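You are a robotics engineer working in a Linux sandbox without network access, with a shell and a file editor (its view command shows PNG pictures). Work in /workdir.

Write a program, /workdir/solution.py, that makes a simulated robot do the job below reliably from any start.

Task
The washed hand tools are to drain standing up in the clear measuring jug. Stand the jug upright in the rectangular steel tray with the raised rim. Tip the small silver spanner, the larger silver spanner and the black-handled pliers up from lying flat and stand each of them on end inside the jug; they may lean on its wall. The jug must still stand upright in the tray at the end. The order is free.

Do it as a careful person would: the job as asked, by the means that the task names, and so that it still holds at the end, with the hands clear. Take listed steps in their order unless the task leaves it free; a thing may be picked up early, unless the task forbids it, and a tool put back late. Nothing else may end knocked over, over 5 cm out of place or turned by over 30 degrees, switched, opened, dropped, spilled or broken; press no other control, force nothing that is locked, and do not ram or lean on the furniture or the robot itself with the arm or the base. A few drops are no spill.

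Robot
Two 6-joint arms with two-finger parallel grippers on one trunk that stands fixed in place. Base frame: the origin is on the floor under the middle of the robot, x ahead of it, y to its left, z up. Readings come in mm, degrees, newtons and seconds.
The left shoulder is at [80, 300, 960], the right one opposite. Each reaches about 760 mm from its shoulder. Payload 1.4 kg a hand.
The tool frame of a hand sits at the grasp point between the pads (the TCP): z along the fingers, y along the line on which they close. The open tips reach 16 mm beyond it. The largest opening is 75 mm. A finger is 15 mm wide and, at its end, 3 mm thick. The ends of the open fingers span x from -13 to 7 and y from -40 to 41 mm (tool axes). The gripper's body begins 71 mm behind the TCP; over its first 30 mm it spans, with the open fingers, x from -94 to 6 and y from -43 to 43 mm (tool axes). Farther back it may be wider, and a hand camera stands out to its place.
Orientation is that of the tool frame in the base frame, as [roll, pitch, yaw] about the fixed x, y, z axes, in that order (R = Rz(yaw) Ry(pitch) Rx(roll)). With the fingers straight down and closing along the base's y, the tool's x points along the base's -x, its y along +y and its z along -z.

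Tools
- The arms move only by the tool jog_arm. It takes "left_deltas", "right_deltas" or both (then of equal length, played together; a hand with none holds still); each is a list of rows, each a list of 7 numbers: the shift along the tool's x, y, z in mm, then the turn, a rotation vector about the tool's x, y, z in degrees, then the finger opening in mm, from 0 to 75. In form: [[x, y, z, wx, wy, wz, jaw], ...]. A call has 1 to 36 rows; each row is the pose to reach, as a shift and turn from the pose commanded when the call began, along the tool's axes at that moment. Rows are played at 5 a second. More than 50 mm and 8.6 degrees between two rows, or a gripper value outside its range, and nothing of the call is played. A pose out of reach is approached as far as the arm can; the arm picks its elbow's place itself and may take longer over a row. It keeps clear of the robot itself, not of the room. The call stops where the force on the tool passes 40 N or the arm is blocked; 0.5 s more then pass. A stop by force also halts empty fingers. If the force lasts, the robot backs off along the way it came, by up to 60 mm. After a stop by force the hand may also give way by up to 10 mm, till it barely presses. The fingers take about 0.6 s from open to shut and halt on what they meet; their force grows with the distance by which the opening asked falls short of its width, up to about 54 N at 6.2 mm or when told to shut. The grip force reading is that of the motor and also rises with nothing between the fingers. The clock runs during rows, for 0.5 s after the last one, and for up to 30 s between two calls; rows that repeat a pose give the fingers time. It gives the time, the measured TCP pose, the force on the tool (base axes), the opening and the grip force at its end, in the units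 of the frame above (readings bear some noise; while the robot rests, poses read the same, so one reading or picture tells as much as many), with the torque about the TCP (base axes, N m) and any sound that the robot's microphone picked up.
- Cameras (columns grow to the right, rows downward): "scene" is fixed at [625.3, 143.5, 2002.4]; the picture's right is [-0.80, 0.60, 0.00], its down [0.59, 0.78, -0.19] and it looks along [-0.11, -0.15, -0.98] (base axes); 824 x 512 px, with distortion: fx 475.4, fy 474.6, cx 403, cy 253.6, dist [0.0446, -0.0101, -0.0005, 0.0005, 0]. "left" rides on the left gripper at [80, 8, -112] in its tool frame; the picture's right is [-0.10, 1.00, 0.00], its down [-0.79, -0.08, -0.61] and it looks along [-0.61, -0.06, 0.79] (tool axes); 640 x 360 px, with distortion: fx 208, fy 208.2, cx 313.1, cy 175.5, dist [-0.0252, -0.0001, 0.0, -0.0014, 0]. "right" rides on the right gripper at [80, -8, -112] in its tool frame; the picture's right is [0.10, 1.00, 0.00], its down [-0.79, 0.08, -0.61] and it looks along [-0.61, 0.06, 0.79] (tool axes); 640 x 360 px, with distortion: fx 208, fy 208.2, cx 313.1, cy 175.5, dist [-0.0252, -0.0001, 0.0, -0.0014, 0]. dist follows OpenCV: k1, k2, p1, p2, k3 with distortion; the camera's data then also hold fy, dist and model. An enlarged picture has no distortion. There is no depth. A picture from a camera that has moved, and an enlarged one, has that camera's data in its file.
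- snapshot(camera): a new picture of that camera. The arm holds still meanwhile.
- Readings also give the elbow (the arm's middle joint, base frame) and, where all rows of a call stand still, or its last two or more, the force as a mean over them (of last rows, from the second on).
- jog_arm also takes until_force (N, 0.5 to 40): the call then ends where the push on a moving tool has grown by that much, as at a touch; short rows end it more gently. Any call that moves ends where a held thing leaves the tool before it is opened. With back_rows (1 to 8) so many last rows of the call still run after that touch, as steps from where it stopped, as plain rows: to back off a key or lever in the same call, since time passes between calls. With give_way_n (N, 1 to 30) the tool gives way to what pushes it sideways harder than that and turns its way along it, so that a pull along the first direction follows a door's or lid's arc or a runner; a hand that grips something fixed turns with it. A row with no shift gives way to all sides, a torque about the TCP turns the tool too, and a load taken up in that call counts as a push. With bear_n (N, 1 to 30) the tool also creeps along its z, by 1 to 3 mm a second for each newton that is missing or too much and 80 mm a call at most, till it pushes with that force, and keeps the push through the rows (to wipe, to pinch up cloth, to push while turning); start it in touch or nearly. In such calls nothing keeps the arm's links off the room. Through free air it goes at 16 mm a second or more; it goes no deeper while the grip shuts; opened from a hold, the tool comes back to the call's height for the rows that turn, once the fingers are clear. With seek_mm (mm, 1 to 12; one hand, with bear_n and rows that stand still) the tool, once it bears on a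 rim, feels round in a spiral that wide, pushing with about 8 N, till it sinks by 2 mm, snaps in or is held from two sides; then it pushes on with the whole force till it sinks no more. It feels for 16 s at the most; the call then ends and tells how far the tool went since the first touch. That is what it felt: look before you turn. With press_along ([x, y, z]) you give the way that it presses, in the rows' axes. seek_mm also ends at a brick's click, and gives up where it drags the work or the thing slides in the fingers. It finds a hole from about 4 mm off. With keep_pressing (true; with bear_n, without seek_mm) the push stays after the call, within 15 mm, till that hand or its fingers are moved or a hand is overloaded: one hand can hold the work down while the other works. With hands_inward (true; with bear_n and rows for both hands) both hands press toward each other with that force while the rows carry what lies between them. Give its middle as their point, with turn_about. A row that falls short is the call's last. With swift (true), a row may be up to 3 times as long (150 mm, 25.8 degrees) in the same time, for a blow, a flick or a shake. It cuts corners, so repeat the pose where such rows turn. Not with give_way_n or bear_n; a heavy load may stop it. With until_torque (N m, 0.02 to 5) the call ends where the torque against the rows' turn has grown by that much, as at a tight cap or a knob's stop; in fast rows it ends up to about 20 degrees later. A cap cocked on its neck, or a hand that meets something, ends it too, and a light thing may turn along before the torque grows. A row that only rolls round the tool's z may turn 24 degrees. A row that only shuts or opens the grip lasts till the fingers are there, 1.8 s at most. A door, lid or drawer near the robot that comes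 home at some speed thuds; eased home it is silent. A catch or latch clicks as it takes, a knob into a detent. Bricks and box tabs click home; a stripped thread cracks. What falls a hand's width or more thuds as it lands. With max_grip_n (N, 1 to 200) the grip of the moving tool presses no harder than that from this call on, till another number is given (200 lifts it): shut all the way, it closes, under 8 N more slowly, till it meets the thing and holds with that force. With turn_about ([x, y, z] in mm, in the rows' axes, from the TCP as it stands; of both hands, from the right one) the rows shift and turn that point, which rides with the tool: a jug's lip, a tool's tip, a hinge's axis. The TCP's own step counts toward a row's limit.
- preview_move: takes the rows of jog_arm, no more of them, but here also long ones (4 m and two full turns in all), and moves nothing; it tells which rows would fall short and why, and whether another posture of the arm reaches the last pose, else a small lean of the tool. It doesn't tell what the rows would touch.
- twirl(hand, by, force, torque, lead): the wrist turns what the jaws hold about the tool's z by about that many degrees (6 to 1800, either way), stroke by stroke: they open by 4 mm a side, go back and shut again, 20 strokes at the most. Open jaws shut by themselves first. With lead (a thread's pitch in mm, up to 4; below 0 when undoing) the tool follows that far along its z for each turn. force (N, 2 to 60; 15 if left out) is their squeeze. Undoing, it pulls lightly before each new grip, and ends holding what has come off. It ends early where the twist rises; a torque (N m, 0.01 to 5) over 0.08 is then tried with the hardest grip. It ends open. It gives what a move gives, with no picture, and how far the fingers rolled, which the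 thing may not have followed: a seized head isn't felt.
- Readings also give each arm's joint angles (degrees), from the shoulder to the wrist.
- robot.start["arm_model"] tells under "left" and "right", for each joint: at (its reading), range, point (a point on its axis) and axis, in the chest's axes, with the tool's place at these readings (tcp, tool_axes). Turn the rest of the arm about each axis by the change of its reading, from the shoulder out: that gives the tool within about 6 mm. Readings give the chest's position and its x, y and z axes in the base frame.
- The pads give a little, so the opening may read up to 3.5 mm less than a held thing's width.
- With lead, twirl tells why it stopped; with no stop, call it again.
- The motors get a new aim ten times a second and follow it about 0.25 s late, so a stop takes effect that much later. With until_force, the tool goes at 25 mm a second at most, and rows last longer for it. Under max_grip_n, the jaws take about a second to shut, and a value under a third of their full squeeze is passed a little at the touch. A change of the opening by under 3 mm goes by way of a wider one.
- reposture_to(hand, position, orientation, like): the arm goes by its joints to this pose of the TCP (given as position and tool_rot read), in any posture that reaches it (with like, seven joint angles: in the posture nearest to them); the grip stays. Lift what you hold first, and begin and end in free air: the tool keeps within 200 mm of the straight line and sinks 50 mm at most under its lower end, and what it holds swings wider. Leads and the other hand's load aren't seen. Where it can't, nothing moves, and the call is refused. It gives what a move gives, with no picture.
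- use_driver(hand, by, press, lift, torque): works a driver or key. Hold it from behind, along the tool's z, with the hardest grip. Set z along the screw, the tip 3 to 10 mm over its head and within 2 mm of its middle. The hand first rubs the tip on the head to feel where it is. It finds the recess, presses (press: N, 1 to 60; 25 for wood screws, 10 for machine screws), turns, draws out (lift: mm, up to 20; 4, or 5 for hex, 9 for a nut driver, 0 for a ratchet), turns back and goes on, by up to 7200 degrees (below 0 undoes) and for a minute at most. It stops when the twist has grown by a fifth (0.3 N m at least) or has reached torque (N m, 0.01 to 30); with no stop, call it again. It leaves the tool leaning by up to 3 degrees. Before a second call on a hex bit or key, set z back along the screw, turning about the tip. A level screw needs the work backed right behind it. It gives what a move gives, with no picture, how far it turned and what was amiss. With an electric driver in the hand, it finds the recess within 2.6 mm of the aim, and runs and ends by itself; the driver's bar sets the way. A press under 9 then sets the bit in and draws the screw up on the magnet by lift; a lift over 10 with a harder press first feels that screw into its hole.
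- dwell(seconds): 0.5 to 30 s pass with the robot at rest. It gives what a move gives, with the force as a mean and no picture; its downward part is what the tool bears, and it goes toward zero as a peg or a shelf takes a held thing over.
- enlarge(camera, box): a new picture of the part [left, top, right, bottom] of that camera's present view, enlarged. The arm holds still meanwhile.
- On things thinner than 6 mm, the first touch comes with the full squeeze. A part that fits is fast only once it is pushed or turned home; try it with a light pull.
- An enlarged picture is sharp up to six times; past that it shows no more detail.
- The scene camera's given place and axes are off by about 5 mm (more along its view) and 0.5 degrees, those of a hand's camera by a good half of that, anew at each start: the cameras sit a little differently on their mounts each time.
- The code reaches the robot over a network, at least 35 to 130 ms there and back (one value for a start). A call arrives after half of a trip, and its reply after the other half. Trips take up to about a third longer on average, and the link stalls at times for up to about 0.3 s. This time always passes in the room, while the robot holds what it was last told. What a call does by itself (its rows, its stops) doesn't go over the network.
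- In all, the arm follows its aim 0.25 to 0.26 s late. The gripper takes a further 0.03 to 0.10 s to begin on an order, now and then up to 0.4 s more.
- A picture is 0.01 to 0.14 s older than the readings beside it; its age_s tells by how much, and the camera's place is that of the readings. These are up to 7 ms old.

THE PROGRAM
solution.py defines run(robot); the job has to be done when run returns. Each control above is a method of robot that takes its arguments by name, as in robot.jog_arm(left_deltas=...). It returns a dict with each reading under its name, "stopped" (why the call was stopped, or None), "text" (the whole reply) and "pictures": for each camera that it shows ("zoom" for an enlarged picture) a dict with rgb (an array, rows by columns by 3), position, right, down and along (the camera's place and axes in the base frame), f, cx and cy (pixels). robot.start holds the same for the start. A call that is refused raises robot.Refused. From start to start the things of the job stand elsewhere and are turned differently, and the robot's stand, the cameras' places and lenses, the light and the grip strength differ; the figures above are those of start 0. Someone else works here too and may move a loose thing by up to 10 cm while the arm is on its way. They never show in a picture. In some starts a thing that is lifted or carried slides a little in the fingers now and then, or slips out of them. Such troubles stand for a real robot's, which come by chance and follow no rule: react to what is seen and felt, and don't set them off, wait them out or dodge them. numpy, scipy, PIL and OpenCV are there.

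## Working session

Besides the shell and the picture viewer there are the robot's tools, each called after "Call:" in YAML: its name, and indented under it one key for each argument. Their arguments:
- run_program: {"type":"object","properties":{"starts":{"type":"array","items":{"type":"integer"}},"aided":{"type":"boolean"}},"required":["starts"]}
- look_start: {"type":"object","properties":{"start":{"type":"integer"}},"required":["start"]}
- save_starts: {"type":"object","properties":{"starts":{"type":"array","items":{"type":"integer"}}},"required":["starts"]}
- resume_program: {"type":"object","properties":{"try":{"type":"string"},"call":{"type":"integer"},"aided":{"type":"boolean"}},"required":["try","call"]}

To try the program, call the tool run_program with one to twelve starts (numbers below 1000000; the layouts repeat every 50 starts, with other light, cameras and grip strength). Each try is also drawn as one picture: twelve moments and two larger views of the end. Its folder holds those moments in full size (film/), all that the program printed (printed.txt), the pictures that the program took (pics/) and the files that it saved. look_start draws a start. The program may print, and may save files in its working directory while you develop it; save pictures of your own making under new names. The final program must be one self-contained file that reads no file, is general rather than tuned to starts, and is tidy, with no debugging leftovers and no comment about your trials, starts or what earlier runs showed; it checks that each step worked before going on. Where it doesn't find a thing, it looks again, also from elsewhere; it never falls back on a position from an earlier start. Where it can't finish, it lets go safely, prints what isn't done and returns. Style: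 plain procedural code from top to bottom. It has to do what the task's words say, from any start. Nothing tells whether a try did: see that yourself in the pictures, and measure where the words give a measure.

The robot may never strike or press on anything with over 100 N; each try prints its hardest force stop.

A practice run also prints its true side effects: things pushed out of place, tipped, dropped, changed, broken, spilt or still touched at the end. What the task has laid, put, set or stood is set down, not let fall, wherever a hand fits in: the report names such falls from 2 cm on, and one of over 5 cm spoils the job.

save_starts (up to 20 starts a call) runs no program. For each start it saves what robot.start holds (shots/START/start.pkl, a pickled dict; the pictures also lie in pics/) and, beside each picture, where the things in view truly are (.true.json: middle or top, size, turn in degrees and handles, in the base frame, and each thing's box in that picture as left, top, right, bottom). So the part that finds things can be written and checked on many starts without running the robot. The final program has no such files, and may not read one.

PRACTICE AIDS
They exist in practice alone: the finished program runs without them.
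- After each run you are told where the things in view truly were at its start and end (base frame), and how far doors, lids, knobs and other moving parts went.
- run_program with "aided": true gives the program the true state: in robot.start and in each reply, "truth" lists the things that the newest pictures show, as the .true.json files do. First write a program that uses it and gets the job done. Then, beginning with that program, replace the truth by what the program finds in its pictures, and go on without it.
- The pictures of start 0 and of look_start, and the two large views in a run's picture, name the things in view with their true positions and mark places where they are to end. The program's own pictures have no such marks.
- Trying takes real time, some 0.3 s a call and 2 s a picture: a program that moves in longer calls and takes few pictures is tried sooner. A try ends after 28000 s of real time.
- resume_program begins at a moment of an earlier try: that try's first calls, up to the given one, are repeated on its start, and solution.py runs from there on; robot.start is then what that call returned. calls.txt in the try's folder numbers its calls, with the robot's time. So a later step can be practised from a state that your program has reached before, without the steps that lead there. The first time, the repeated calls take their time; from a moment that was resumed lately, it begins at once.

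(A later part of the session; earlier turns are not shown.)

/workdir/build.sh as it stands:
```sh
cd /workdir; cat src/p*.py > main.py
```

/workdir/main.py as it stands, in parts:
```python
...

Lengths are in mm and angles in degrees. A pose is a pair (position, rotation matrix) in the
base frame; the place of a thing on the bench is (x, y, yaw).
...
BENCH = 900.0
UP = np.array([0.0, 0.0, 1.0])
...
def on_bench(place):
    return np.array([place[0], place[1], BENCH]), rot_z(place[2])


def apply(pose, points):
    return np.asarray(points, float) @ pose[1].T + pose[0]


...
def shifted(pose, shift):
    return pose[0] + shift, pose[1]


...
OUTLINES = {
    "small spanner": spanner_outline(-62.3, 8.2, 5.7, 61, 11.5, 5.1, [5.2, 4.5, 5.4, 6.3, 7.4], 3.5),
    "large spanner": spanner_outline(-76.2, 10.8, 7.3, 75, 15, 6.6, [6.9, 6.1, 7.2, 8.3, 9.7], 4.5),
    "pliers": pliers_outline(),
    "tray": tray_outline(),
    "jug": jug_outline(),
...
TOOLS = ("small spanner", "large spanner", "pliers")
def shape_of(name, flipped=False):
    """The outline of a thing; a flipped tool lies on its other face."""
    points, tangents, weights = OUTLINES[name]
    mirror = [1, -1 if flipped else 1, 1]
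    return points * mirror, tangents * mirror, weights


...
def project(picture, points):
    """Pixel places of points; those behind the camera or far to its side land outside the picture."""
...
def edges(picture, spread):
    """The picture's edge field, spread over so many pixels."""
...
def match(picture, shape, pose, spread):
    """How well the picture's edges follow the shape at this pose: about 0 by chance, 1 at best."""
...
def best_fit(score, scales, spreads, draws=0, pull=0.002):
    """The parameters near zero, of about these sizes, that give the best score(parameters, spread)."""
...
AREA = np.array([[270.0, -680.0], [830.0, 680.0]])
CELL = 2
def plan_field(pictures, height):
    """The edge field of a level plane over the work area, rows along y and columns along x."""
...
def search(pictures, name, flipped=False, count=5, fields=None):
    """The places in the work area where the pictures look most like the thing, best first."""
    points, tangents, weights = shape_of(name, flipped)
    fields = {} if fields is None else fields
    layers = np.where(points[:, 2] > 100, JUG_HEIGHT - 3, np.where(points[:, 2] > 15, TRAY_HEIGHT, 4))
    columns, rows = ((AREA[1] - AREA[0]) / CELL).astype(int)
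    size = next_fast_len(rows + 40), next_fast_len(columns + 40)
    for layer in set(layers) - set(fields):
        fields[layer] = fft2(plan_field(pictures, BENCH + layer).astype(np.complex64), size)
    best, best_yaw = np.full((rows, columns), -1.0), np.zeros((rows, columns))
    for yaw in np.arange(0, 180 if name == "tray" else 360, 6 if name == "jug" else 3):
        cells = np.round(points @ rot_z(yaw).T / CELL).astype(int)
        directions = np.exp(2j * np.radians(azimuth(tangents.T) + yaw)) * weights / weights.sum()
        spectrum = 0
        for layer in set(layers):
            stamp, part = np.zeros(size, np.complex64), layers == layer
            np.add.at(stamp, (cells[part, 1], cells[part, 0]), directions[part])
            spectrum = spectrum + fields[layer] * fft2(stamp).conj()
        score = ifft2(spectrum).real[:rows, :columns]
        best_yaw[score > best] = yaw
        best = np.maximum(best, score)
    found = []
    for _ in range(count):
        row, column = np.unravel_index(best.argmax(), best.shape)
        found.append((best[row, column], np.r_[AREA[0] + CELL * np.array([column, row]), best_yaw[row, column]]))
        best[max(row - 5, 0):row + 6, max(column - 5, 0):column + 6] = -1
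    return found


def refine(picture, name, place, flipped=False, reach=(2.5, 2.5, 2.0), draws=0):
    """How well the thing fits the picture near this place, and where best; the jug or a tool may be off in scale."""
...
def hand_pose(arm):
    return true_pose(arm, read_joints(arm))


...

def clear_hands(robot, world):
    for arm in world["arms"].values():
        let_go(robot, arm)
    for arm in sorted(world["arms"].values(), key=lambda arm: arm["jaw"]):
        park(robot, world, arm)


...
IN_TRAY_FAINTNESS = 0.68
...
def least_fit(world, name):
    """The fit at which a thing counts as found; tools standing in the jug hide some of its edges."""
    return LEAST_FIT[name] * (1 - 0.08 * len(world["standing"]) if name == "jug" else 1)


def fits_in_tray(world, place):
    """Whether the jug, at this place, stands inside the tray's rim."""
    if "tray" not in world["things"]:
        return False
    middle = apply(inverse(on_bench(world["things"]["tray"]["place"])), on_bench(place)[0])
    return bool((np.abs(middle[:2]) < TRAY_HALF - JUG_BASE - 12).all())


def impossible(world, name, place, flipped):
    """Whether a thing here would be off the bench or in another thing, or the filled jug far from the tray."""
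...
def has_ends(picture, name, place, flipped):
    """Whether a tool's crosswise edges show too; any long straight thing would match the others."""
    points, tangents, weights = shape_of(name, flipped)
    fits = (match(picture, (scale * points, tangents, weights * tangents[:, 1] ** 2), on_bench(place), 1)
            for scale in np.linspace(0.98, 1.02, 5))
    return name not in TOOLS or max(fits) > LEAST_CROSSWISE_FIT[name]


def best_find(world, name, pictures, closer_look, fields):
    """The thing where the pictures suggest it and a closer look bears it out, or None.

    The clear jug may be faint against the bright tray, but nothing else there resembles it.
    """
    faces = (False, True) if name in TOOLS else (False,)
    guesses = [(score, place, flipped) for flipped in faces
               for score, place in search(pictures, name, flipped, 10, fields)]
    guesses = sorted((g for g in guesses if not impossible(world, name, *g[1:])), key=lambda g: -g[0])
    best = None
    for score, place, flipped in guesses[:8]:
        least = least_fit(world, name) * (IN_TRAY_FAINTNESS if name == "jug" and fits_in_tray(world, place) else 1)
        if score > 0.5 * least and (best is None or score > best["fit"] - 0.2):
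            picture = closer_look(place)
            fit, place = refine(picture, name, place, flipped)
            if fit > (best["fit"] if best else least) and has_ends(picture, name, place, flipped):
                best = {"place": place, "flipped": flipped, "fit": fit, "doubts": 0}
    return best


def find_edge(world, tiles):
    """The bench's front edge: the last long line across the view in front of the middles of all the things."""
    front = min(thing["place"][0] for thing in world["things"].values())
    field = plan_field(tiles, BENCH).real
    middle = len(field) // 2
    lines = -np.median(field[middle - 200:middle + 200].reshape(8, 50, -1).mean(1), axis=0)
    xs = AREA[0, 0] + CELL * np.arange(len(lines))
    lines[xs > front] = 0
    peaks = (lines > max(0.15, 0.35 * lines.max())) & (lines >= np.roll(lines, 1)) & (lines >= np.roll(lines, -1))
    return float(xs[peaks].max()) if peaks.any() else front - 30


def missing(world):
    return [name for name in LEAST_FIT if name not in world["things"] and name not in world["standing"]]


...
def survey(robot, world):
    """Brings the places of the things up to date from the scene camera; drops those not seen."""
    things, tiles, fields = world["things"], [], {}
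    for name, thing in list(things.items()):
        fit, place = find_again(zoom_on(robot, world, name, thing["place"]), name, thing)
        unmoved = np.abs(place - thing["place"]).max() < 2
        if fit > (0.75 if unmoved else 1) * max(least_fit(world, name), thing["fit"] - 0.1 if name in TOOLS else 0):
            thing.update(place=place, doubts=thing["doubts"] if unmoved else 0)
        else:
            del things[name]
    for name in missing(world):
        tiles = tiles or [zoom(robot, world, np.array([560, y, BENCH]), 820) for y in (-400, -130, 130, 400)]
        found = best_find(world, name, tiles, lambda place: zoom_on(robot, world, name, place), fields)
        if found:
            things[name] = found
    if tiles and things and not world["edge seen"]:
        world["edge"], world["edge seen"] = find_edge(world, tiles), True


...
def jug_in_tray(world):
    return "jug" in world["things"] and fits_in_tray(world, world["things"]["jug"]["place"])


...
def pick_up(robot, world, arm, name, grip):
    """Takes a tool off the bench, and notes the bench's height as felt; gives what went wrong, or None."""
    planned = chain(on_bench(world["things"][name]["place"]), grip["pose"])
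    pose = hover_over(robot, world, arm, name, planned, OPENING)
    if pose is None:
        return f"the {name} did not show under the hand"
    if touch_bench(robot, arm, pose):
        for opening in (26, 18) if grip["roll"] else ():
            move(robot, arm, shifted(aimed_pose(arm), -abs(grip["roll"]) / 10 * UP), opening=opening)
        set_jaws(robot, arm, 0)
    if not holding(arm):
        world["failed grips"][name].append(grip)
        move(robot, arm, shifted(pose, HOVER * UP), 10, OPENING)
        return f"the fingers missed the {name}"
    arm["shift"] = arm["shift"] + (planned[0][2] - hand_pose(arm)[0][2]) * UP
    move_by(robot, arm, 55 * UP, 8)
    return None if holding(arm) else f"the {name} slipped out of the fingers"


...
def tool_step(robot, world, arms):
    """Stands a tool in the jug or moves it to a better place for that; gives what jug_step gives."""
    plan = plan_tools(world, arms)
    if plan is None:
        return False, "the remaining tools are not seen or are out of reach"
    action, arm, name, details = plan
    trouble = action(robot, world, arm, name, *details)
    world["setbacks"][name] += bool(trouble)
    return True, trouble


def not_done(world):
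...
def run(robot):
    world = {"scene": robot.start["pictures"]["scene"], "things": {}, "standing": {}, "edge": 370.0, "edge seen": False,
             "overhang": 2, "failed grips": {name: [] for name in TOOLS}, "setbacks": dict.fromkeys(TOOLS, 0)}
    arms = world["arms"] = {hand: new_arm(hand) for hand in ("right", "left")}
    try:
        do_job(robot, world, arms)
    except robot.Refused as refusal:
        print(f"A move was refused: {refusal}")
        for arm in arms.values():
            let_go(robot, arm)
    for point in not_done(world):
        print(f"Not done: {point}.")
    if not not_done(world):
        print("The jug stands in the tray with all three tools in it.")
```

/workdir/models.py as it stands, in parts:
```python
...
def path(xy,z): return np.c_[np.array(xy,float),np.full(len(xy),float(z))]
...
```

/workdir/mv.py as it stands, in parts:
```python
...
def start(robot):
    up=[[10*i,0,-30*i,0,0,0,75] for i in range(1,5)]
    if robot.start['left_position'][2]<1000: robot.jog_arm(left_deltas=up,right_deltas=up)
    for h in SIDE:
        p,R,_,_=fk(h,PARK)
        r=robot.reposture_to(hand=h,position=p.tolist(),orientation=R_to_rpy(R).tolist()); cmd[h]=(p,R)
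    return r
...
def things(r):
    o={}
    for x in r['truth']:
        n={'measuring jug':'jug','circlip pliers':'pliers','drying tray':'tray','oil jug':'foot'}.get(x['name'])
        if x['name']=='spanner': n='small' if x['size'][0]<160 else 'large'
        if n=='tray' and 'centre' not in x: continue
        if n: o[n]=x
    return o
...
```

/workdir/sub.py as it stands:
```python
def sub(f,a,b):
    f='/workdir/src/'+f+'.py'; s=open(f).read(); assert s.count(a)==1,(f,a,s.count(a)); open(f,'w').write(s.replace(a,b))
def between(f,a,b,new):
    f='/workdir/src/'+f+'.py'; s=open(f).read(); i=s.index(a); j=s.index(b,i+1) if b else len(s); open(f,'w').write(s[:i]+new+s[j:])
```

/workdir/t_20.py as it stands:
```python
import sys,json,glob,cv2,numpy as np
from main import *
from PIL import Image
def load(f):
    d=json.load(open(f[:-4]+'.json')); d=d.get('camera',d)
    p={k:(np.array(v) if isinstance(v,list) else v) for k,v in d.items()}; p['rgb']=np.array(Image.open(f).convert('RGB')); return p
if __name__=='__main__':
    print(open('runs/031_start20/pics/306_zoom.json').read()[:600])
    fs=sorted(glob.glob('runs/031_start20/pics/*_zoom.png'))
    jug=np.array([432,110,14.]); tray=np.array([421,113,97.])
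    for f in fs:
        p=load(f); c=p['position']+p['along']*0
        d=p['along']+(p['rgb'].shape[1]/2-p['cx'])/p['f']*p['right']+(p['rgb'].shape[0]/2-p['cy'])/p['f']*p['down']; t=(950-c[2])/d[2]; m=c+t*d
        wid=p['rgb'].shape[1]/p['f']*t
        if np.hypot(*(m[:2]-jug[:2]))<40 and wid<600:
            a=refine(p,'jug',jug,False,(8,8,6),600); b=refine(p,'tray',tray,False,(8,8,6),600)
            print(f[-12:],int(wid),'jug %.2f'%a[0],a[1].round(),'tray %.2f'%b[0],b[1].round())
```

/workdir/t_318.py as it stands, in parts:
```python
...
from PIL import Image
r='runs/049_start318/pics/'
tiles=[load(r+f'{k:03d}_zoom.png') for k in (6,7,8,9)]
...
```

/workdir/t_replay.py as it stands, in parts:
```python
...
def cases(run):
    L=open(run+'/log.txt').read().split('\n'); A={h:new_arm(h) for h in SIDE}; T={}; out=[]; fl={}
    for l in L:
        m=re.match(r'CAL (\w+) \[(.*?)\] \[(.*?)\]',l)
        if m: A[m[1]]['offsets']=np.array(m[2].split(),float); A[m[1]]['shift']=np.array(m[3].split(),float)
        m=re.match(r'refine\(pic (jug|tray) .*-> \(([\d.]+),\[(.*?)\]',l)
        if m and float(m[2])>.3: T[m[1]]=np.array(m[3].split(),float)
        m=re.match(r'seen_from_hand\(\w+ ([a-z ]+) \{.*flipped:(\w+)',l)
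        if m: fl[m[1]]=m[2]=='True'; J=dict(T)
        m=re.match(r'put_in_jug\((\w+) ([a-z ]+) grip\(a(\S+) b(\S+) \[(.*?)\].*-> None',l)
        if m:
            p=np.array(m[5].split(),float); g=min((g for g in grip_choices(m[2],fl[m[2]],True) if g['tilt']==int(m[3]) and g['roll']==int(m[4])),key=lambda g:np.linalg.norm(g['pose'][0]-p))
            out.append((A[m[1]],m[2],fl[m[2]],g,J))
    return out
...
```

View /tmp/e.png

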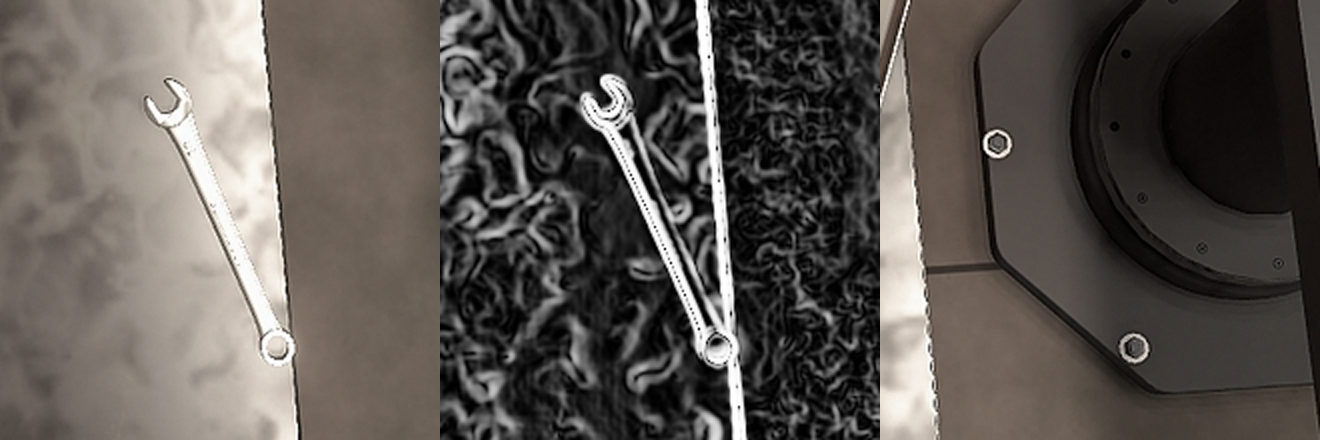

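```bash
cd /workdir; cat > t_318b.py <<'E'
from t_20 import *
import main
r='runs/049_start318/pics/'
t=load(r+'009_zoom.png'); out=[]
for fl in (False,True):
    shape=shape_of('small spanner',fl); place=np.array([408.5,435,290.5]); sight=on_bench(place)[0]-t['position']
    pose=lambda x: shifted(on_bench(place+x[:3]),x[3]*sight)
    x,fit=best_fit(lambda x,s: match(t,shape,pose(x),s),(4,4,2,0.02),(3,1),2000); print(fl,x,fit,[round(match(t,shape,pose(x),s),2) for s in (0,0.5,1,2)])
    px=project(t,apply(pose(x),shape[0])); c=px.mean(0).astype(int); K=5
    im=cv2.resize(t['rgb'][c[1]-85:c[1]+85,c[0]-55:c[0]+55],None,fx=K,fy=K,interpolation=cv2.INTER_CUBIC)
    if not out: out.append(im.copy())
    st=project(t,apply(pose(x),shape[0]+.3*shape[1]))-px; v=(map_coordinates(edges(t,1),px[:,::-1].T,order=1)*np.exp(-2j*np.arctan2(st[:,1],st[:,0]))).real
    for p,a in zip(px,v): cv2.circle(im,tuple((((p-c+[55,85])+.5)*K).astype(int)),2,(0,200,0) if a>.5 else (255,0,0),-1)
    out.append(im)
Image.fromarray(np.hstack(out[:2])).save('/tmp/e.png')
E
python t_318b.py; sed -n 136,185p src/p1.py
```

```text
False [-0.05702574  0.20879578  0.12998836  0.01258358] 0.542257513321681 [0.64, 0.61, 0.54, 0.42]
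True [-0.09488754  0.37908704  0.26934408  0.01475858] 0.5279229742908316 [0.63, 0.6, 0.53, 0.4]
    return outline(curves)


def tray_outline(eye=None):
    """The tray's rim; with the eye's place in its frame, also the foot of the walls that face the eye."""
    corners = [arc(*(signs * (TRAY_HALF - 12)), 12, TRAY_HEIGHT - 1, 90 * i, 90 * i + 90)
               for i, signs in enumerate(np.array([[1, 1], [-1, 1], [-1, -1], [1, -1]]))]
    points, tangents, weights = outline([(np.vstack(corners + [corners[0][:1]]), 1)], 5)
    inward = np.cross(UP, tangents)
    facing = ((eye - points) * inward).sum(1) > 0 if eye is not None else np.zeros(len(points), bool)
    foot = points + 6.5 * inward - 10.5 * UP
    return np.vstack([points, foot[facing]]), np.vstack([tangents, tangents[facing]]), np.r_[weights, weights[facing]]


def jug_outline(eye=None):
    """The jug's edges, its handle toward +x; with the eye's place in its frame, also its flanks."""
    spout = [[-41.7, 41.7], [-56, 23.5], [-67, 9.5], [-71, 3], [-71, -3], [-67, -9.5], [-56, -23.5], [-41.7, -41.7]]
    curves = [(arc(0, 0, JUG_RIM, JUG_HEIGHT - 1, -135, 135), 1), (polyline(spout, JUG_HEIGHT - 1), 1.5),
              (arc(0, 0, JUG_BASE, 3), 0.7), (arc(0, 0, 45, JUG_FLOOR), 0.3)]
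    curves += [(polyline([[62, y], [88, y]], 133), 2) for y in (11, -11)]
    if eye is not None:
        bar = np.array([94.0, 0, 0])
        section = np.array([6.5, 11, 0])
        across = section * unit(section * np.cross(UP, eye - bar))
        curves += [(bar + s * across + np.outer([35, 120], UP), 0.5) for s in (1, -1)]
        reach = JUG_BASE + (JUG_RIM - JUG_BASE) * eye[2] / JUG_HEIGHT
        if np.hypot(eye[0], eye[1]) > 1.1 * reach:
            spread = np.degrees(np.arccos(reach / np.hypot(eye[0], eye[1])))
            flank = np.array([[JUG_BASE, 0, 5], [JUG_RIM - 2, 0, 120]])
            curves += [(flank @ rot_z(azimuth(eye) + s * spread).T, 0.5) for s in (1, -1)]
    return outline(curves, 4)


OUTLINES = {
    "small spanner": spanner_outline(-62.3, 8.2, 5.7, 61, 11.5, 5.1, [5.2, 4.5, 5.4, 6.3, 7.4], 3.5),
    "large spanner": spanner_outline(-76.2, 10.8, 7.3, 75, 15, 6.6, [6.9, 6.1, 7.2, 8.3, 9.7], 4.5),
    "pliers": pliers_outline(),
    "tray": tray_outline(),
    "jug": jug_outline(),
}
TOOLS = ("small spanner", "large spanner", "pliers")


def shape_of(name, flipped=False):
    """The outline of a thing; a flipped tool lies on its other face."""
    points, tangents, weights = OUTLINES[name]
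    mirror = [1, -1 if flipped else 1, 1]
    return points * mirror, tangents * mirror, weights
```

View /tmp/e.png

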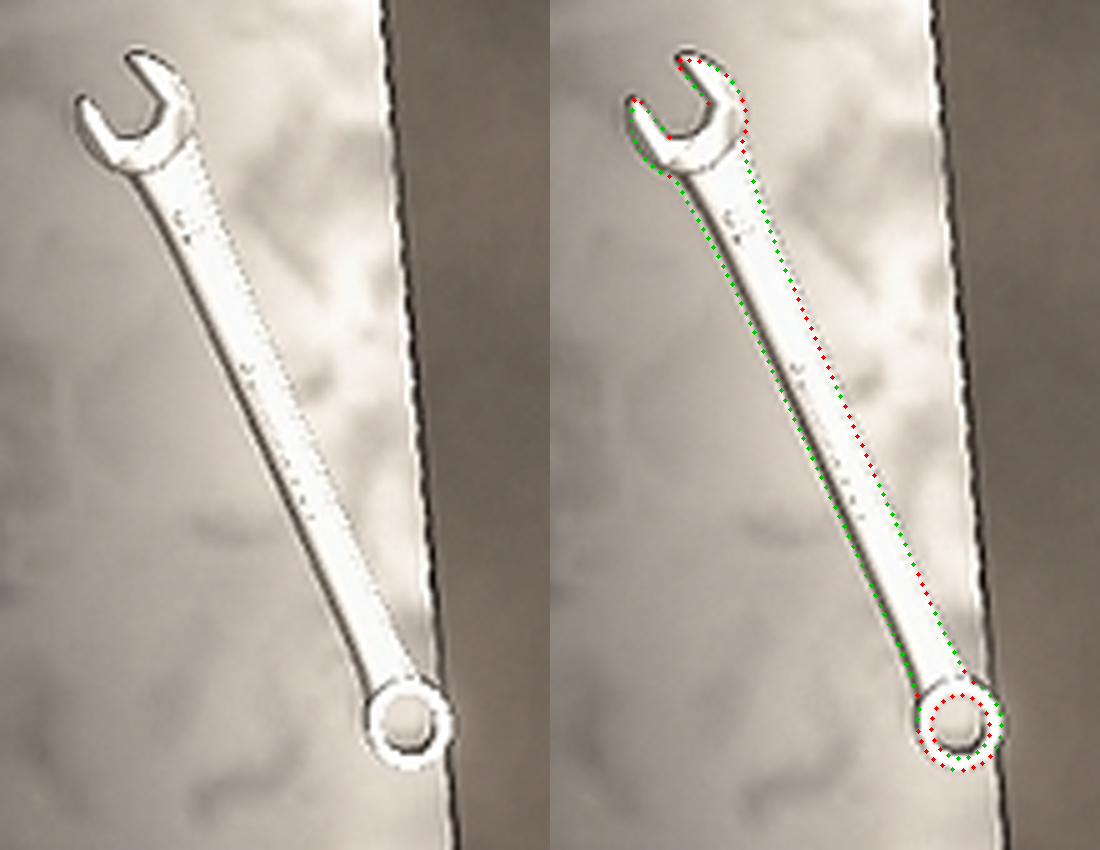

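```bash
cd /workdir; cat > t_rank.py <<'E'
from t_20 import *
import main,os,re,pickle
def cases():
    seen=set()
    for r in sorted(glob.glob('runs/0*'),reverse=True):
        n=os.path.basename(r); st=n.split('start')[1]
        if st in seen or not os.path.exists(r+'/log.txt') or int(n[:3])<12: continue
        fs=sorted(glob.glob(r+'/pics/*_zoom.png'),key=lambda f:int(os.path.basename(f).split('_')[0]))[:4]
        if len(fs)<4 or int(os.path.basename(fs[0])[:3])>12: continue
        T={}
        for l in open(r+'/log.txt').read().split('\n')[:14]:
            for m in re.finditer(r'(jug|small|large|pliers|tray)\[(-?\d+),(-?\d+),(-?\d+)\]y(-?\d+)',l): T.setdefault(m[1],np.array([int(m[2]),int(m[3]),int(m[5])]))
        if all(k in T for k in('small','large','pliers')): seen.add(st); yield n,fs,T
if __name__=='__main__':
    base=dict(main.OUTLINES); out={}
    for i,(n,fs,T) in enumerate(cases()):
        if i%2!=int(sys.argv[1]): continue
        tiles=[load(f) for f in fs]; fields={}
        for name in TOOLS:
            t=T[name.split()[0]]
            for lam in (0,1.5,4,10):
                p,tg,w=base[name]; main.OUTLINES[name]=p,tg,w*(1+lam*tg[:,1]**2)
                G=sorted((g for fl in(False,True) for g in search(tiles,name,fl,14,fields)),key=lambda g:-g[0])
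                others=[T[k] for k in('small','large') if k!=name.split()[0]]
                G=[g for g in G if all(np.linalg.norm(g[1][:2]-o[:2])>32 for o in others)]
                near=[np.linalg.norm(g[1][:2]-t[:2])<(35 if name=='pliers' else 16) for g in G]
                out[n,name,lam]=(near.index(True) if any(near) else 99,max([g[0] for g,a in zip(G,near) if a],default=0),max(g[0] for g in G if np.linalg.norm(g[1][:2]-t[:2])>60))
            main.OUTLINES[name]=base[name]
    pickle.dump(out,open(f'/tmp/rank{sys.argv[1]}.pkl','wb'))
E
python -c "
from t_rank import *
print(len(list(cases())))"; time (timeout 560 python t_rank.py 0 & timeout 560 python t_rank.py 1; wait)
cat > t_ranks.py <<'E'
import pickle,numpy as np
o={**pickle.load(open('/tmp/rank0.pkl','rb')),**pickle.load(open('/tmp/rank1.pkl','rb'))}
for name in ('small spanner','large spanner','pliers'):
    for lam in sorted({k[2] for k in o}):
        v={k[0]:x for k,x in o.items() if k[1:]==(name,lam)}; a=np.array(list(v.values()))
        print(name,lam,'true',np.percentile(a[:,1],[0,5,50]).round(2),'false',np.percentile(a[:,2],[50,100]).round(2),'margin',np.percentile(a[:,1]-a[:,2],[0,5,50]).round(2),{k[4:]:x[0] for k,x in v.items() if x[0]>0})
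E
python t_ranks.py
```

```text
61
small spanner 0 true [0.   0.44 0.64] false [0.55 0.65] margin [-0.65 -0.06  0.09] {'start331': 2, 'start302': 99, 'start252': 7, 'start74': 99, 'start10': 2, 'start318': 18, 'start28': 2, 'start56': 7, 'start57': 99}
small spanner 1.5 true [0.   0.4  0.63] false [0.49 0.61] margin [-0.61 -0.09  0.12] {'start331': 4, 'start302': 99, 'start252': 5, 'start74': 99, 'start318': 8, 'start28': 2, 'start56': 2, 'start57': 99}
small spanner 4 true [0.   0.38 0.61] false [0.47 0.58] margin [-0.57 -0.1   0.12] {'start331': 6, 'start302': 16, 'start252': 99, 'start74': 99, 'start318': 21, 'start28': 8, 'start57': 99}
small spanner 10 true [0.  0.  0.6] false [0.5  0.58] margin [-0.54 -0.51  0.09] {'start331': 99, 'start322': 1, 'start302': 10, 'start252': 99, 'start74': 99, 'start50': 2, 'start10': 1, 'start318': 99, 'start28': 99, 'start20': 5, 'start61': 2, 'start57': 99}
large spanner 0 true [0.35 0.42 0.69] false [0.46 0.6 ] margin [-0.11 -0.03  0.23] {'start302': 5, 'start214': 12, 'start74': 21, 'start57': 23}
large spanner 1.5 true [0.   0.47 0.67] false [0.41 0.55] margin [-0.36  0.02  0.24] {'start302': 2, 'start214': 4, 'start74': 99, 'start57': 10}
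large spanner 4 true [0.   0.45 0.66] false [0.43 0.5 ] margin [-0.4   0.02  0.23] {'start302': 2, 'start214': 6, 'start74': 99, 'start50': 1, 'start57': 4}
large spanner 10 true [0.   0.45 0.65] false [0.49 0.54] margin [-0.49  0.01  0.16] {'start302': 2, 'start214': 9, 'start74': 99, 'start50': 3, 'start57': 7}
pliers 0 true [0.47 0.54 0.62] false [0.38 0.5 ] margin [0.05 0.1  0.23] {'start74': 1}
pliers 1.5 true [0.42 0.48 0.55] false [0.32 0.38] margin [0.1  0.13 0.22] {'start74': 1}
pliers 4 true [0.38 0.41 0.48] false [0.31 0.35] margin [0.06 0.09 0.17] {'start74': 1}
pliers 10 true [0.31 0.33 0.41] false [0.32 0.37] margin [-0.    0.02  0.09] {'start74': 1, 'start50': 1}
real	4m31.518s
user	8m44.083s
sys	0m3.695s
```

```bash
cd /workdir; python - <<'E'
from sub import *
sub('p2','''    points, tangents, weights = shape_of(name, flipped)
    fields = {} if fields is None else fields
''','''    points, tangents, weights = shape_of(name, flipped)
    weights = weights * (1 + 1.5 * tangents[:, 1] ** 2) if name in TOOLS else weights
    fields = {} if fields is None else fields
''')
sub('p2','''    """The places in the work area where the pictures look most like the thing, best first."""''','''    """The places in the work area that look most like the thing, best first; a tool's crosswise edges count more."""''')
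between('p5','def best_find','def missing','''def best_find(world, name, pictures, closer_look, fields):
    """The thing where the pictures suggest it and a closer look bears it out, or None.

    The clear jug may be faint against the bright tray, but nothing else there resembles it. A place counts for less
    once a hand has neither seen nor felt the thing there.
    """
    faces = (False, True) if name in TOOLS else (False,)
    guesses = [(score, place, flipped) for flipped in faces
               for score, place in search(pictures, name, flipped, 12, fields)]
    guesses = sorted((g for g in guesses if not impossible(world, name, *g[1:])), key=lambda g: -g[0])
    best = None
    for score, place, flipped in guesses[:10]:
        least = least_fit(world, name) * (IN_TRAY_FAINTNESS if name == "jug" and fits_in_tray(world, place) else 1)
        if score > 0.5 * least and (best is None or score > best["fit"] - 0.22):
            picture = closer_look(place)
            fit, place = refine(picture, name, place, flipped)
            fit -= 0.1 * sum(np.linalg.norm((place - empty)[:2]) < 30 for empty in world["empty places"])
            if fit > (best["fit"] if best else least) and has_ends(picture, name, place, flipped):
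                best = {"place": place, "flipped": flipped, "fit": fit, "doubts": 0}
    return best


def find_edge(world, tiles):
    """Notes the bench's front edge: the last long line across the view in front of the middles of the things."""
    front = min(thing["place"][0] for thing in world["things"].values())
    field = plan_field(tiles, BENCH).real
    middle = len(field) // 2
    lines = -np.median(field[middle - 200:middle + 200].reshape(8, 50, -1).mean(1), axis=0)
    xs = AREA[0, 0] + CELL * np.arange(len(lines))
    lines[xs > front] = 0
    peaks = (lines > max(0.15, 0.35 * lines.max())) & (lines >= np.roll(lines, 1)) & (lines >= np.roll(lines, -1))
    world["edge"], world["edge seen"] = (float(xs[peaks].max()), True) if peaks.any() else (front - 30, False)


''')
sub('p5','''            things[name] = found
    if tiles and things and not world["edge seen"]:
        world["edge"], world["edge seen"] = find_edge(world, tiles), True
''','''            things[name] = found
            if not world["edge seen"]:
                find_edge(world, tiles)
''')
sub('p8','''    arm["shift"] = arm["shift"] + (planned[0][2] - hand_pose(arm)[0][2]) * UP
''','''    world["things"][name]["doubts"] = 0
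    arm["shift"] = arm["shift"] + (planned[0][2] - hand_pose(arm)[0][2]) * UP
''')
sub('p9','''    world["setbacks"][name] += bool(trouble)
''','''    world["setbacks"][name] += bool(trouble)
    if trouble and name in world["things"] and world["things"][name]["doubts"] > 1:
        world["empty places"].append(world["things"].pop(name)["place"])
''')
sub('p9','''        clear_hands(robot, world)
        survey(robot, world)
        if not tried or not jug_in_tray(world):
''','''        if not tried:
            world["empty places"].clear()
        clear_hands(robot, world)
        survey(robot, world)
        if trouble or not jug_in_tray(world):
''')
sub('p9','''    world = {"scene": robot.start["pictures"]["scene"], "things": {}, "standing": {}, "edge": 370.0, "edge seen": False,
             "overhang": 2, "failed grips": {name: [] for name in TOOLS}, "setbacks": dict.fromkeys(TOOLS, 0)}
''','''    world = {"scene": robot.start["pictures"]["scene"], "things": {}, "standing": {}, "empty places": [],
             "edge": 370.0, "edge seen": False, "overhang": 2,
             "failed grips": {name: [] for name in TOOLS}, "setbacks": dict.fromkeys(TOOLS, 0)}
''')
E
sh build.sh; awk 'length>120' main.py
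cat > t_edge2.py <<'E'
from t_rank import *
res=[]
for n,fs,T in cases():
    tiles=[load(f) for f in fs]; L=open(f'runs/{n}/log.txt').read()
    old=re.search(r'find_edge.*-> ([\d.]+)',L); tr=re.search(r'refine\(pic tray .*-> \([\d.]+,\[(.*?)\]',L)
    if not tr: continue
    w={'things':{'tray':{'place':np.array(tr[1].split(),float)}}}; find_edge(w,tiles)
    res.append((n[9:],int(w['edge']),old and int(float(old[1])),w['edge seen']))
print(len(res),[r for r in res if r[2] is None or abs(r[1]-r[2])>3 or not r[3]]); print(sorted(r[1] for r in res))
E
python t_edge2.py
```

```text
60 [('318', 378, 259, True)]
[320, 320, 322, 324, 324, 332, 332, 334, 336, 360, 360, 362, 364, 364, 364, 364, 368, 368, 368, 368, 368, 370, 370, 372, 372, 374, 374, 374, 374, 376, 376, 376, 378, 378, 378, 378, 380, 380, 380, 380, 382, 382, 384, 466, 466, 472, 472, 472, 472, 474, 474, 474, 476, 476, 476, 478, 478, 478, 480, 482]
```

Call:
run_program:
  starts: [318,368,407,424,434,430]
  aided: true

```text
start 318: the program ran to its end; ended at 515 s after 340 calls; force stops 0; side effects: none; picture: runs/050_start318/film.png
truly, at the start (base frame, mm): measuring jug middle [526.0, -238.0, 972.0], turned 58.0 degrees; drying tray top [494.0, 28.0, 901.0], turned 160.0 degrees; spanner middle [406.0, 431.0, 903.0], turned -69.0 degrees; oil jug top [518.0, -250.0, 904.0], turned 58.0 degrees; spanner middle [537.0, 328.0, 904.0], turned -87.0 degrees; circlip pliers middle [620.0, 380.0, 905.0], turned 97.0 degrees; spanners drawer middle [560.0, -300.0, 740.0], slid to 0.0 (shut 0.0, open 400.0); drying tray middle [494.0, 28.0, 909.0], turned 160.0 degrees; pliers handle middle [652.0, 365.0, 906.0], turned to -0.0 degrees (shut 0.0, open 14.0); bearings drawer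 middle [560.0, -300.0, 624.0], slid to 0.0 (shut 0.0, open 400.0); steel tongs middle [516.0, -636.0, 908.0], turned -90.0 degrees
truly, at the end (base frame, mm): measuring jug middle [511.0, 35.0, 976.0], turned 35.0 degrees; spanner middle [528.0, 35.0, 975.0], turned 2.0 degrees; oil jug top [499.0, 27.0, 908.0], turned 35.0 degrees; spanner middle [495.0, -10.0, 993.0], turned -96.0 degrees; circlip pliers middle [499.0, 18.0, 986.0], turned 158.0 degrees; steel tongs middle [516.0, -636.0, 908.0], turned -90.0 degrees
truly, parts that move: spanners drawer slides from 0 (shut) to 400 (open) mm: 0 at the start, 0 to 0 on the way, 0 at the end; pliers handle turns from 0 (shut) to 14 (open) degrees: -0 at the start, -0 to 2.6 on the way, 0 at the end; bearings drawer slides from 0 (shut) to 400 (open) mm: 0 at the start, 0 to 0 on the way, 0 at the end; bolted input shaft turns from 0 (shut) to 360 (open) degrees: 0 at the start, 0 to 0 on the way, 0 at the end; inner mounting bolt turns from 0 (shut) to 14283 (open) degrees: 0 at the start, 0 to 0 on the way, 0 at the end; bolt shank slides from 0 (shut) to 63 (open) mm: 0 at the start, 0 to 0 on the way, 0 at the end; hosed input shaft turns from 0 (shut) to 360 (open) degrees: -0 at the start, -0 to -0 on the way, -0 at the end
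The jug stands in the tray with all three tools in it.

start 368: the program ran to its end; ended at 490 s after 339 calls; force stops 0; side effects: none; picture: runs/050_start368/film.png
truly, at the start (base frame, mm): measuring jug middle [526.0, -238.0, 972.0], turned 58.0 degrees; drying tray top [494.0, 28.0, 901.0], turned 160.0 degrees; spanner middle [406.0, 431.0, 903.0], turned -69.0 degrees; oil jug top [518.0, -250.0, 904.0], turned 58.0 degrees; spanner middle [537.0, 328.0, 904.0], turned -87.0 degrees; circlip pliers middle [620.0, 380.0, 905.0], turned 97.0 degrees; spanners drawer middle [560.0, -300.0, 740.0], slid to 0.0 (shut 0.0, open 400.0); drying tray middle [494.0, 28.0, 909.0], turned 160.0 degrees; pliers handle middle [652.0, 365.0, 906.0], turned to -0.0 degrees (shut 0.0, open 14.0); bearings drawer middle [560.0, -300.0, 624.0], slid to 0.0 (shut 0.0, open 400.0); steel tongs middle [516.0, -636.0, 908.0], turned -90.0 degrees
truly, at the end (base frame, mm): measuring jug middle [509.0, 36.0, 976.0], turned 38.0 degrees; drying tray top [494.0, 28.0, 901.0], turned 160.0 degrees; spanner middle [526.0, 32.0, 975.0], turned -6.0 degrees; oil jug top [498.0, 27.0, 908.0], turned 38.0 degrees; spanner middle [491.0, -10.0, 993.0], turned -115.0 degrees; circlip pliers middle [499.0, 16.0, 987.0], turned 178.0 degrees; steel tongs middle [516.0, -636.0, 908.0], turned -90.0 degrees
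truly, parts that move: spanners drawer slides from 0 (shut) to 400 (open) mm: 0 at the start, 0 to 0 on the way, 0 at the end; pliers handle turns from 0 (shut) to 14 (open) degrees: -0 at the start, -0 to 2.7 on the way, -0 at the end; bearings drawer slides from 0 (shut) to 400 (open) mm: 0 at the start, 0 to 0 on the way, 0 at the end; bolted input shaft turns from 0 (shut) to 360 (open) degrees: 0 at the start, 0 to 0 on the way, 0 at the end; bolt shank slides from 0 (shut) to 63 (open) mm: 0 at the start, 0 to 0 on the way, 0 at the end; hosed input shaft turns from 0 (shut) to 360 (open) degrees: -0 at the start, -0 to -0 on the way, -0 at the end; inner mounting bolt turns from 0 (shut) to 14283 (open) degrees: 0 at the start, 0 to 0 on the way, 0 at the end
The jug stands in the tray with all three tools in it.

start 407: the program ran to its end; ended at 445 s after 297 calls; force stops 0; side effects: none; picture: runs/050_start407/film.png
truly, at the start (base frame, mm): measuring jug middle [513.0, -264.0, 972.0], turned 86.0 degrees; drying tray top [527.0, 67.0, 901.0], turned 138.0 degrees; spanner middle [423.0, 445.0, 903.0], turned -53.0 degrees; oil jug top [512.0, -279.0, 904.0], turned 86.0 degrees; spanner middle [524.0, 435.0, 904.0], turned -91.0 degrees; circlip pliers middle [616.0, 329.0, 905.0], turned 103.0 degrees; spanners drawer middle [560.0, -300.0, 740.0], slid to 0.0 (shut 0.0, open 400.0); drying tray middle [527.0, 67.0, 909.0], turned 138.0 degrees; pliers handle middle [649.0, 317.0, 906.0], turned to -0.0 degrees (shut 0.0, open 14.0); bearings drawer middle [560.0, -300.0, 624.0], slid to 0.0 (shut 0.0, open 400.0); steel tongs middle [516.0, -636.0, 908.0], turned -90.0 degrees
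truly, at the end (base frame, mm): measuring jug middle [539.0, 77.0, 976.0], turned 46.0 degrees; drying tray top [527.0, 67.0, 901.0], turned 138.0 degrees; spanner middle [557.0, 69.0, 975.0], turned -180.0 degrees; oil jug top [529.0, 66.0, 908.0], turned 46.0 degrees; spanner middle [523.0, 29.0, 993.0], turned -95.0 degrees; circlip pliers middle [548.0, 54.0, 994.0], turned -176.0 degrees; steel tongs middle [516.0, -636.0, 908.0], turned -90.0 degrees; inspection cover middle [500.0, 760.0, 904.0], turned -90.0 degrees
truly, parts that move: spanners drawer slides from 0 (shut) to 400 (open) mm: 0 at the start, 0 to 0 on the way, 0 at the end; pliers handle turns from 0 (shut) to 14 (open) degrees: -0 at the start, -0 to 6.2 on the way, 0 at the end; bearings drawer slides from 0 (shut) to 400 (open) mm: 0 at the start, 0 to 0 on the way, 0 at the end; bolted input shaft turns from 0 (shut) to 360 (open) degrees: 0 at the start, 0 to 0 on the way, 0 at the end; inner mounting bolt turns from 0 (shut) to 14283 (open) degrees: 0 at the start, 0 to 0 on the way, 0 at the end; bolt shank slides from 0 (shut) to 63 (open) mm: 0 at the start, 0 to 0 on the way, 0 at the end
The jug stands in the tray with all three tools in it.

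start 424: the program ran to its end; ended at 460 s after 327 calls; force stops 0; side effects: none; picture: runs/050_start424/film.png
truly, at the start (base frame, mm): measuring jug middle [619.0, -359.0, 972.0], turned 111.0 degrees; drying tray top [536.0, 18.0, 901.0], turned -84.0 degrees; spanner middle [455.0, 350.0, 903.0], turned -72.0 degrees; oil jug top [624.0, -373.0, 904.0], turned 111.0 degrees; spanner middle [530.0, 250.0, 904.0], turned -90.0 degrees; circlip pliers middle [599.0, 289.0, 905.0], turned -98.0 degrees; pliers handle middle [572.0, 312.0, 906.0], turned to -0.0 degrees (shut 0.0, open 14.0); spanners drawer middle [560.0, -400.0, 740.0], slid to 0.0 (shut 0.0, open 400.0); drying tray middle [536.0, 18.0, 909.0], turned -84.0 degrees; bearings drawer middle [560.0, -400.0, 624.0], slid to 0.0 (shut 0.0, open 400.0); inspection cover middle [500.0, 660.0, 904.0], turned -90.0 degrees
truly, at the end (base frame, mm): measuring jug middle [537.0, 23.0, 976.0], turned 169.0 degrees; drying tray top [536.0, 18.0, 901.0], turned -84.0 degrees; spanner middle [558.0, 21.0, 958.0], turned 165.0 degrees; spanner middle [562.0, -17.0, 993.0], turned 113.0 degrees; circlip pliers middle [547.0, 14.0, 986.0], turned 120.0 degrees; inspection cover middle [500.0, 660.0, 904.0], turned -90.0 degrees; steel tongs middle [516.0, -736.0, 908.0], turned -90.0 degrees
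truly, parts that move: pliers handle turns from 0 (shut) to 14 (open) degrees: -0 at the start, -0 to 0.5 on the way, 0 at the end; spanners drawer slides from 0 (shut) to 400 (open) mm: 0 at the start, 0 to 0 on the way, 0 at the end; bearings drawer slides from 0 (shut) to 400 (open) mm: 0 at the start, 0 to 0 on the way, 0 at the end; bolted input shaft turns from 0 (shut) to 360 (open) degrees: 0 at the start, 0 to 0 on the way, 0 at the end; inner mounting bolt turns from 0 (shut) to 14283 (open) degrees: 0 at the start, 0 to 0 on the way, 0 at the end; bolt shank slides from 0 (shut) to 63 (open) mm: 0 at the start, 0 to 0 on the way, 0 at the end
Looking again: the small spanner slipped out of the fingers.
Looking again: the small spanner slipped out of the fingers.
The jug stands in the tray with all three tools in it.

start 434: the program ran to its end; ended at 500 s after 332 calls; force stops 0; side effects: none; picture: runs/050_start434/film.png
truly, at the start (base frame, mm): measuring jug middle [567.0, -262.0, 972.0], turned 170.0 degrees; drying tray top [511.0, 111.0, 901.0], turned 24.0 degrees; spanner middle [415.0, 457.0, 903.0], turned 109.0 degrees; oil jug top [581.0, -264.0, 904.0], turned 170.0 degrees; spanner middle [507.0, 377.0, 904.0], turned 84.0 degrees; circlip pliers middle [604.0, 414.0, 905.0], turned 83.0 degrees; drying tray middle [511.0, 111.0, 909.0], turned 24.0 degrees; spanners drawer middle [560.0, -300.0, 740.0], slid to 0.0 (shut 0.0, open 400.0); pliers handle middle [632.0, 392.0, 906.0], turned to -0.0 degrees (shut 0.0, open 14.0); bearings drawer middle [560.0, -300.0, 624.0], slid to 0.0 (shut 0.0, open 400.0); steel tongs middle [516.0, -636.0, 908.0], turned -90.0 degrees
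truly, at the end (base frame, mm): measuring jug middle [520.0, 122.0, 976.0], turned -93.0 degrees; spanner middle [551.0, 149.0, 976.0], turned -153.0 degrees; spanner middle [524.0, 96.0, 993.0], turned 101.0 degrees; circlip pliers middle [547.0, 127.0, 996.0], turned -159.0 degrees; steel tongs middle [516.0, -636.0, 908.0], turned -90.0 degrees; inspection cover middle [500.0, 760.0, 904.0], turned -90.0 degrees
truly, parts that move: spanners drawer slides from 0 (shut) to 400 (open) mm: 0 at the start, 0 to 0 on the way, 0 at the end; pliers handle turns from 0 (shut) to 14 (open) degrees: -0 at the start, -0 to -0 on the way, -0 at the end; bearings drawer slides from 0 (shut) to 400 (open) mm: 0 at the start, 0 to 0 on the way, 0 at the end; bolted input shaft turns from 0 (shut) to 360 (open) degrees: 0 at the start, 0 to 0 on the way, 0 at the end; bolt shank slides from 0 (shut) to 63 (open) mm: 0 at the start, 0 to 0 on the way, 0 at the end; inner mounting bolt turns from 0 (shut) to 14283 (open) degrees: 0 at the start, 0 to 0 on the way, 0 at the end; heater dial turns from 0 (shut) to 90 (open) degrees: 0 at the start, 0 to 0 on the way, 0 at the end
Looking again: the small spanner slipped out of the fingers.
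The jug stands in the tray with all three tools in it.

start 430: the program ran to its end; ended at 562 s after 391 calls; force stops 0; side effects: none; picture: runs/050_start430/film.png
truly, at the start (base frame, mm): measuring jug middle [551.0, -262.0, 972.0], turned -70.0 degrees; drying tray top [510.0, 0.0, 901.0], turned 153.0 degrees; spanner middle [428.0, 385.0, 903.0], turned -134.0 degrees; oil jug top [546.0, -248.0, 904.0], turned -70.0 degrees; spanner middle [543.0, 279.0, 904.0], turned -92.0 degrees; circlip pliers middle [600.0, 350.0, 905.0], turned -90.0 degrees; pliers handle middle [570.0, 369.0, 906.0], turned to -0.0 degrees (shut 0.0, open 14.0); spanners drawer middle [560.0, -300.0, 740.0], slid to 0.0 (shut 0.0, open 400.0); drying tray middle [510.0, 0.0, 909.0], turned 153.0 degrees; bearings drawer middle [560.0, -300.0, 624.0], slid to 0.0 (shut 0.0, open 400.0); steel tongs middle [516.0, -636.0, 908.0], turned -90.0 degrees
truly, at the end (base frame, mm): measuring jug middle [519.0, -15.0, 976.0], turned -52.0 degrees; spanner middle [543.0, -16.0, 977.0], turned -24.0 degrees; spanner middle [517.0, -25.0, 988.0], turned 118.0 degrees; circlip pliers middle [515.0, -6.0, 986.0], turned 158.0 degrees; steel tongs middle [516.0, -636.0, 908.0], turned -90.0 degrees
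truly, parts that move: pliers handle turns from 0 (shut) to 14 (open) degrees: -0 at the start, -0 to 2.3 on the way, 0.1 at the end; spanners drawer slides from 0 (shut) to 400 (open) mm: 0 at the start, 0 to 0 on the way, 0 at the end; bearings drawer slides from 0 (shut) to 400 (open) mm: 0 at the start, 0 to 0 on the way, 0 at the end; bolted input shaft turns from 0 (shut) to 360 (open) degrees: 0 at the start, 0 to 0 on the way, 0 at the end; bolt shank slides from 0 (shut) to 42 (open) mm: 0 at the start, 0 to 0 on the way, 0 at the end; outer mounting bolt turns from 0 (shut) to 9474 (open) degrees: 0 at the start, 0 to 0 on the way, 0 at the end; bolt shank slides from 0 (shut) to 63 (open) mm: 0 at the start, 0 to 0 on the way, 0 at the end; inner mounting bolt turns from 0 (shut) to 14283 (open) degrees: 0 at the start, 0 to 0 on the way, 0 at the end
Looking again: the small spanner did not show under the hand.
The jug stands in the tray with all three tools in it.
```

```bash
cd /workdir; rm -rf src_v7b; cp -r src src_v8; python t_tilts.py 050; python hi.py 050_start424 | cut -c1-150 | sed -n 6,34p; grep -c "out of reach, appr" runs/050*/log.txt; grep -h thud runs/050*/log.txt runs/049*/log.txt | cut -c1-200
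```

```text
050_318 l:s a30b0 x48 s-1.4 z1025 j0,0 [71 - -] | l:l a12b0 x51 s-0.7 z1046 j0,0 [71 74 -] | l:p a8b0 x-63 s5.73 z1066 j0,0 [70 74 58]
050_368 l:s a30b0 x48 s-4.7 z1022 j0,0 [71 - -] | l:l a18b0 x53 s-4.3 z1044 j0,0 [71 75 -] | l:p a8b-10 x-63 s0.15 z1062 j-1,1 [71 75 58]
050_407 l:s a24b0 x-50 s2.10 z1031 j0,0 [72 - -] | l:l a18b0 x53 s0.42 z1049 j1,0 [72 75 -] | l:p a8b-10 x-63 s3.67 z1065 j2,0 [70 75 68]
050_424 l:s a18b0 x-49 s-1.1 z1021 j-1,0 [49 - -] | l:l a18b0 x-59 s0.88 z1056 j1,0 [47 75 -] | l:p a0b10 x-62 s-5.3 z1050 j5,1 [44 75 57]
050_430 l:s a30b0 x48 s-8.6 z1017 j0,0 [75 - -] | l:l a24b0 x-60 s-1.6 z1053 j0,-1 [75 64 -] | l:p a0b10 x-62 s-4.3 z1051 j1,0 [75 65 59]
050_434 l:s a24b0 x-50 s2.70 z1032 j0,0 [74 - -] | l:l a12b0 x-57 s-0.8 z1052 j0,0 [74 77 -] | l:p a8b-10 x-63 s2.96 z1064 j1,0 [74 77 71]
63 move_jug -> None 
70 plan_pick(small -4.50) -> grip(a18 b0 [-49.3 0. 16.8]) 
76 WATCH [477.2 -242.5 1076.4]
78 hover(small {place:[455.6 354.8 287.3] ([440.9 401.9 916.8],.)) -> (0.66,([440.8 397. 916.8],.)) 
88 pick_up -> the small slipped out of the fingers 
88 put_in_jug -> the small slipped out of the fingers 
90 stopped in row 1 (left hand): the held thing left the tool; the commanded pose is now the 
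99 plan_pick(small -4.50) -> grip(a18 b0 [-49.3 0. 16.8]) 
105 WATCH [478.3 -243.2 1076.5]
107 hover(small {place:[456.3 356.6 289.4] ([439.9 403.1 916.8],.)) -> (0.67,([440.1 398. 916.8],.)) 
118 stopped in row 11 (left hand): the held thing left the tool; the commanded pose is now the
118 pick_up -> the small slipped out of the fingers 
118 put_in_jug -> the small slipped out of the fingers 
129 plan_pick(small -4.50) -> grip(a18 b0 [-49.3 0. 16.8]) 
135 WATCH [477.4 -242.7 1076.8]
137 hover(small {place:[457.4 355.3 292.1] ([438.9 401. 916.8],.)) -> (0.58,([438.9 396.6 916.8],.)) 
154 still_there(jug) -> True 
172 lower_into_jug -> -1.14 
189 change_in_jug -> 2110.80 
189 put_in_jug -> None 
194 plan_pick(large -4.50) -> grip(a18 b0 [-59.3 0. 16.8]) 
199 WATCH [333.7 -38.7 1187.2]
201 hover(large {place:[531.8 254.4 270. ] ([531.8 313.7 916.8],.)) -> (0.57,([530.8 307.5 916.8],.)) 
215 still_there(jug) -> True 
216 SIDE large fit 0.26 turn [-2.3 -4.8 -0.9] foot moved 12 tilt plan 101 est 106 true 107 [-1.9 -1. -0.5]
218 still_there(jug) -> True 
219 SIDE large fit 0.42 turn [-3.2 -5.5 -1.2] foot moved 14 tilt plan 100 est 105 true 106 [-2. -3.1 -1.5]
237 lower_into_jug -> 0.88 
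257 change_in_jug -> 3569.73 
runs/050_start318/log.txt:0
runs/050_start368/log.txt:0
runs/050_start407/log.txt:0
runs/050_start424/log.txt:0
runs/050_start430/log.txt:0
runs/050_start434/log.txt:0
  #270 t389.7 l n30 err [ 73.5 280.4 -291. ] [-41.8 65.3 57.4] at [ 599.9 338.2 1060.8] F[-3.3, -0.2, -0.6] w0.1/0 g41.6 stopped in row 12 (left hand): the held thing left the tool; the commanded pose
```

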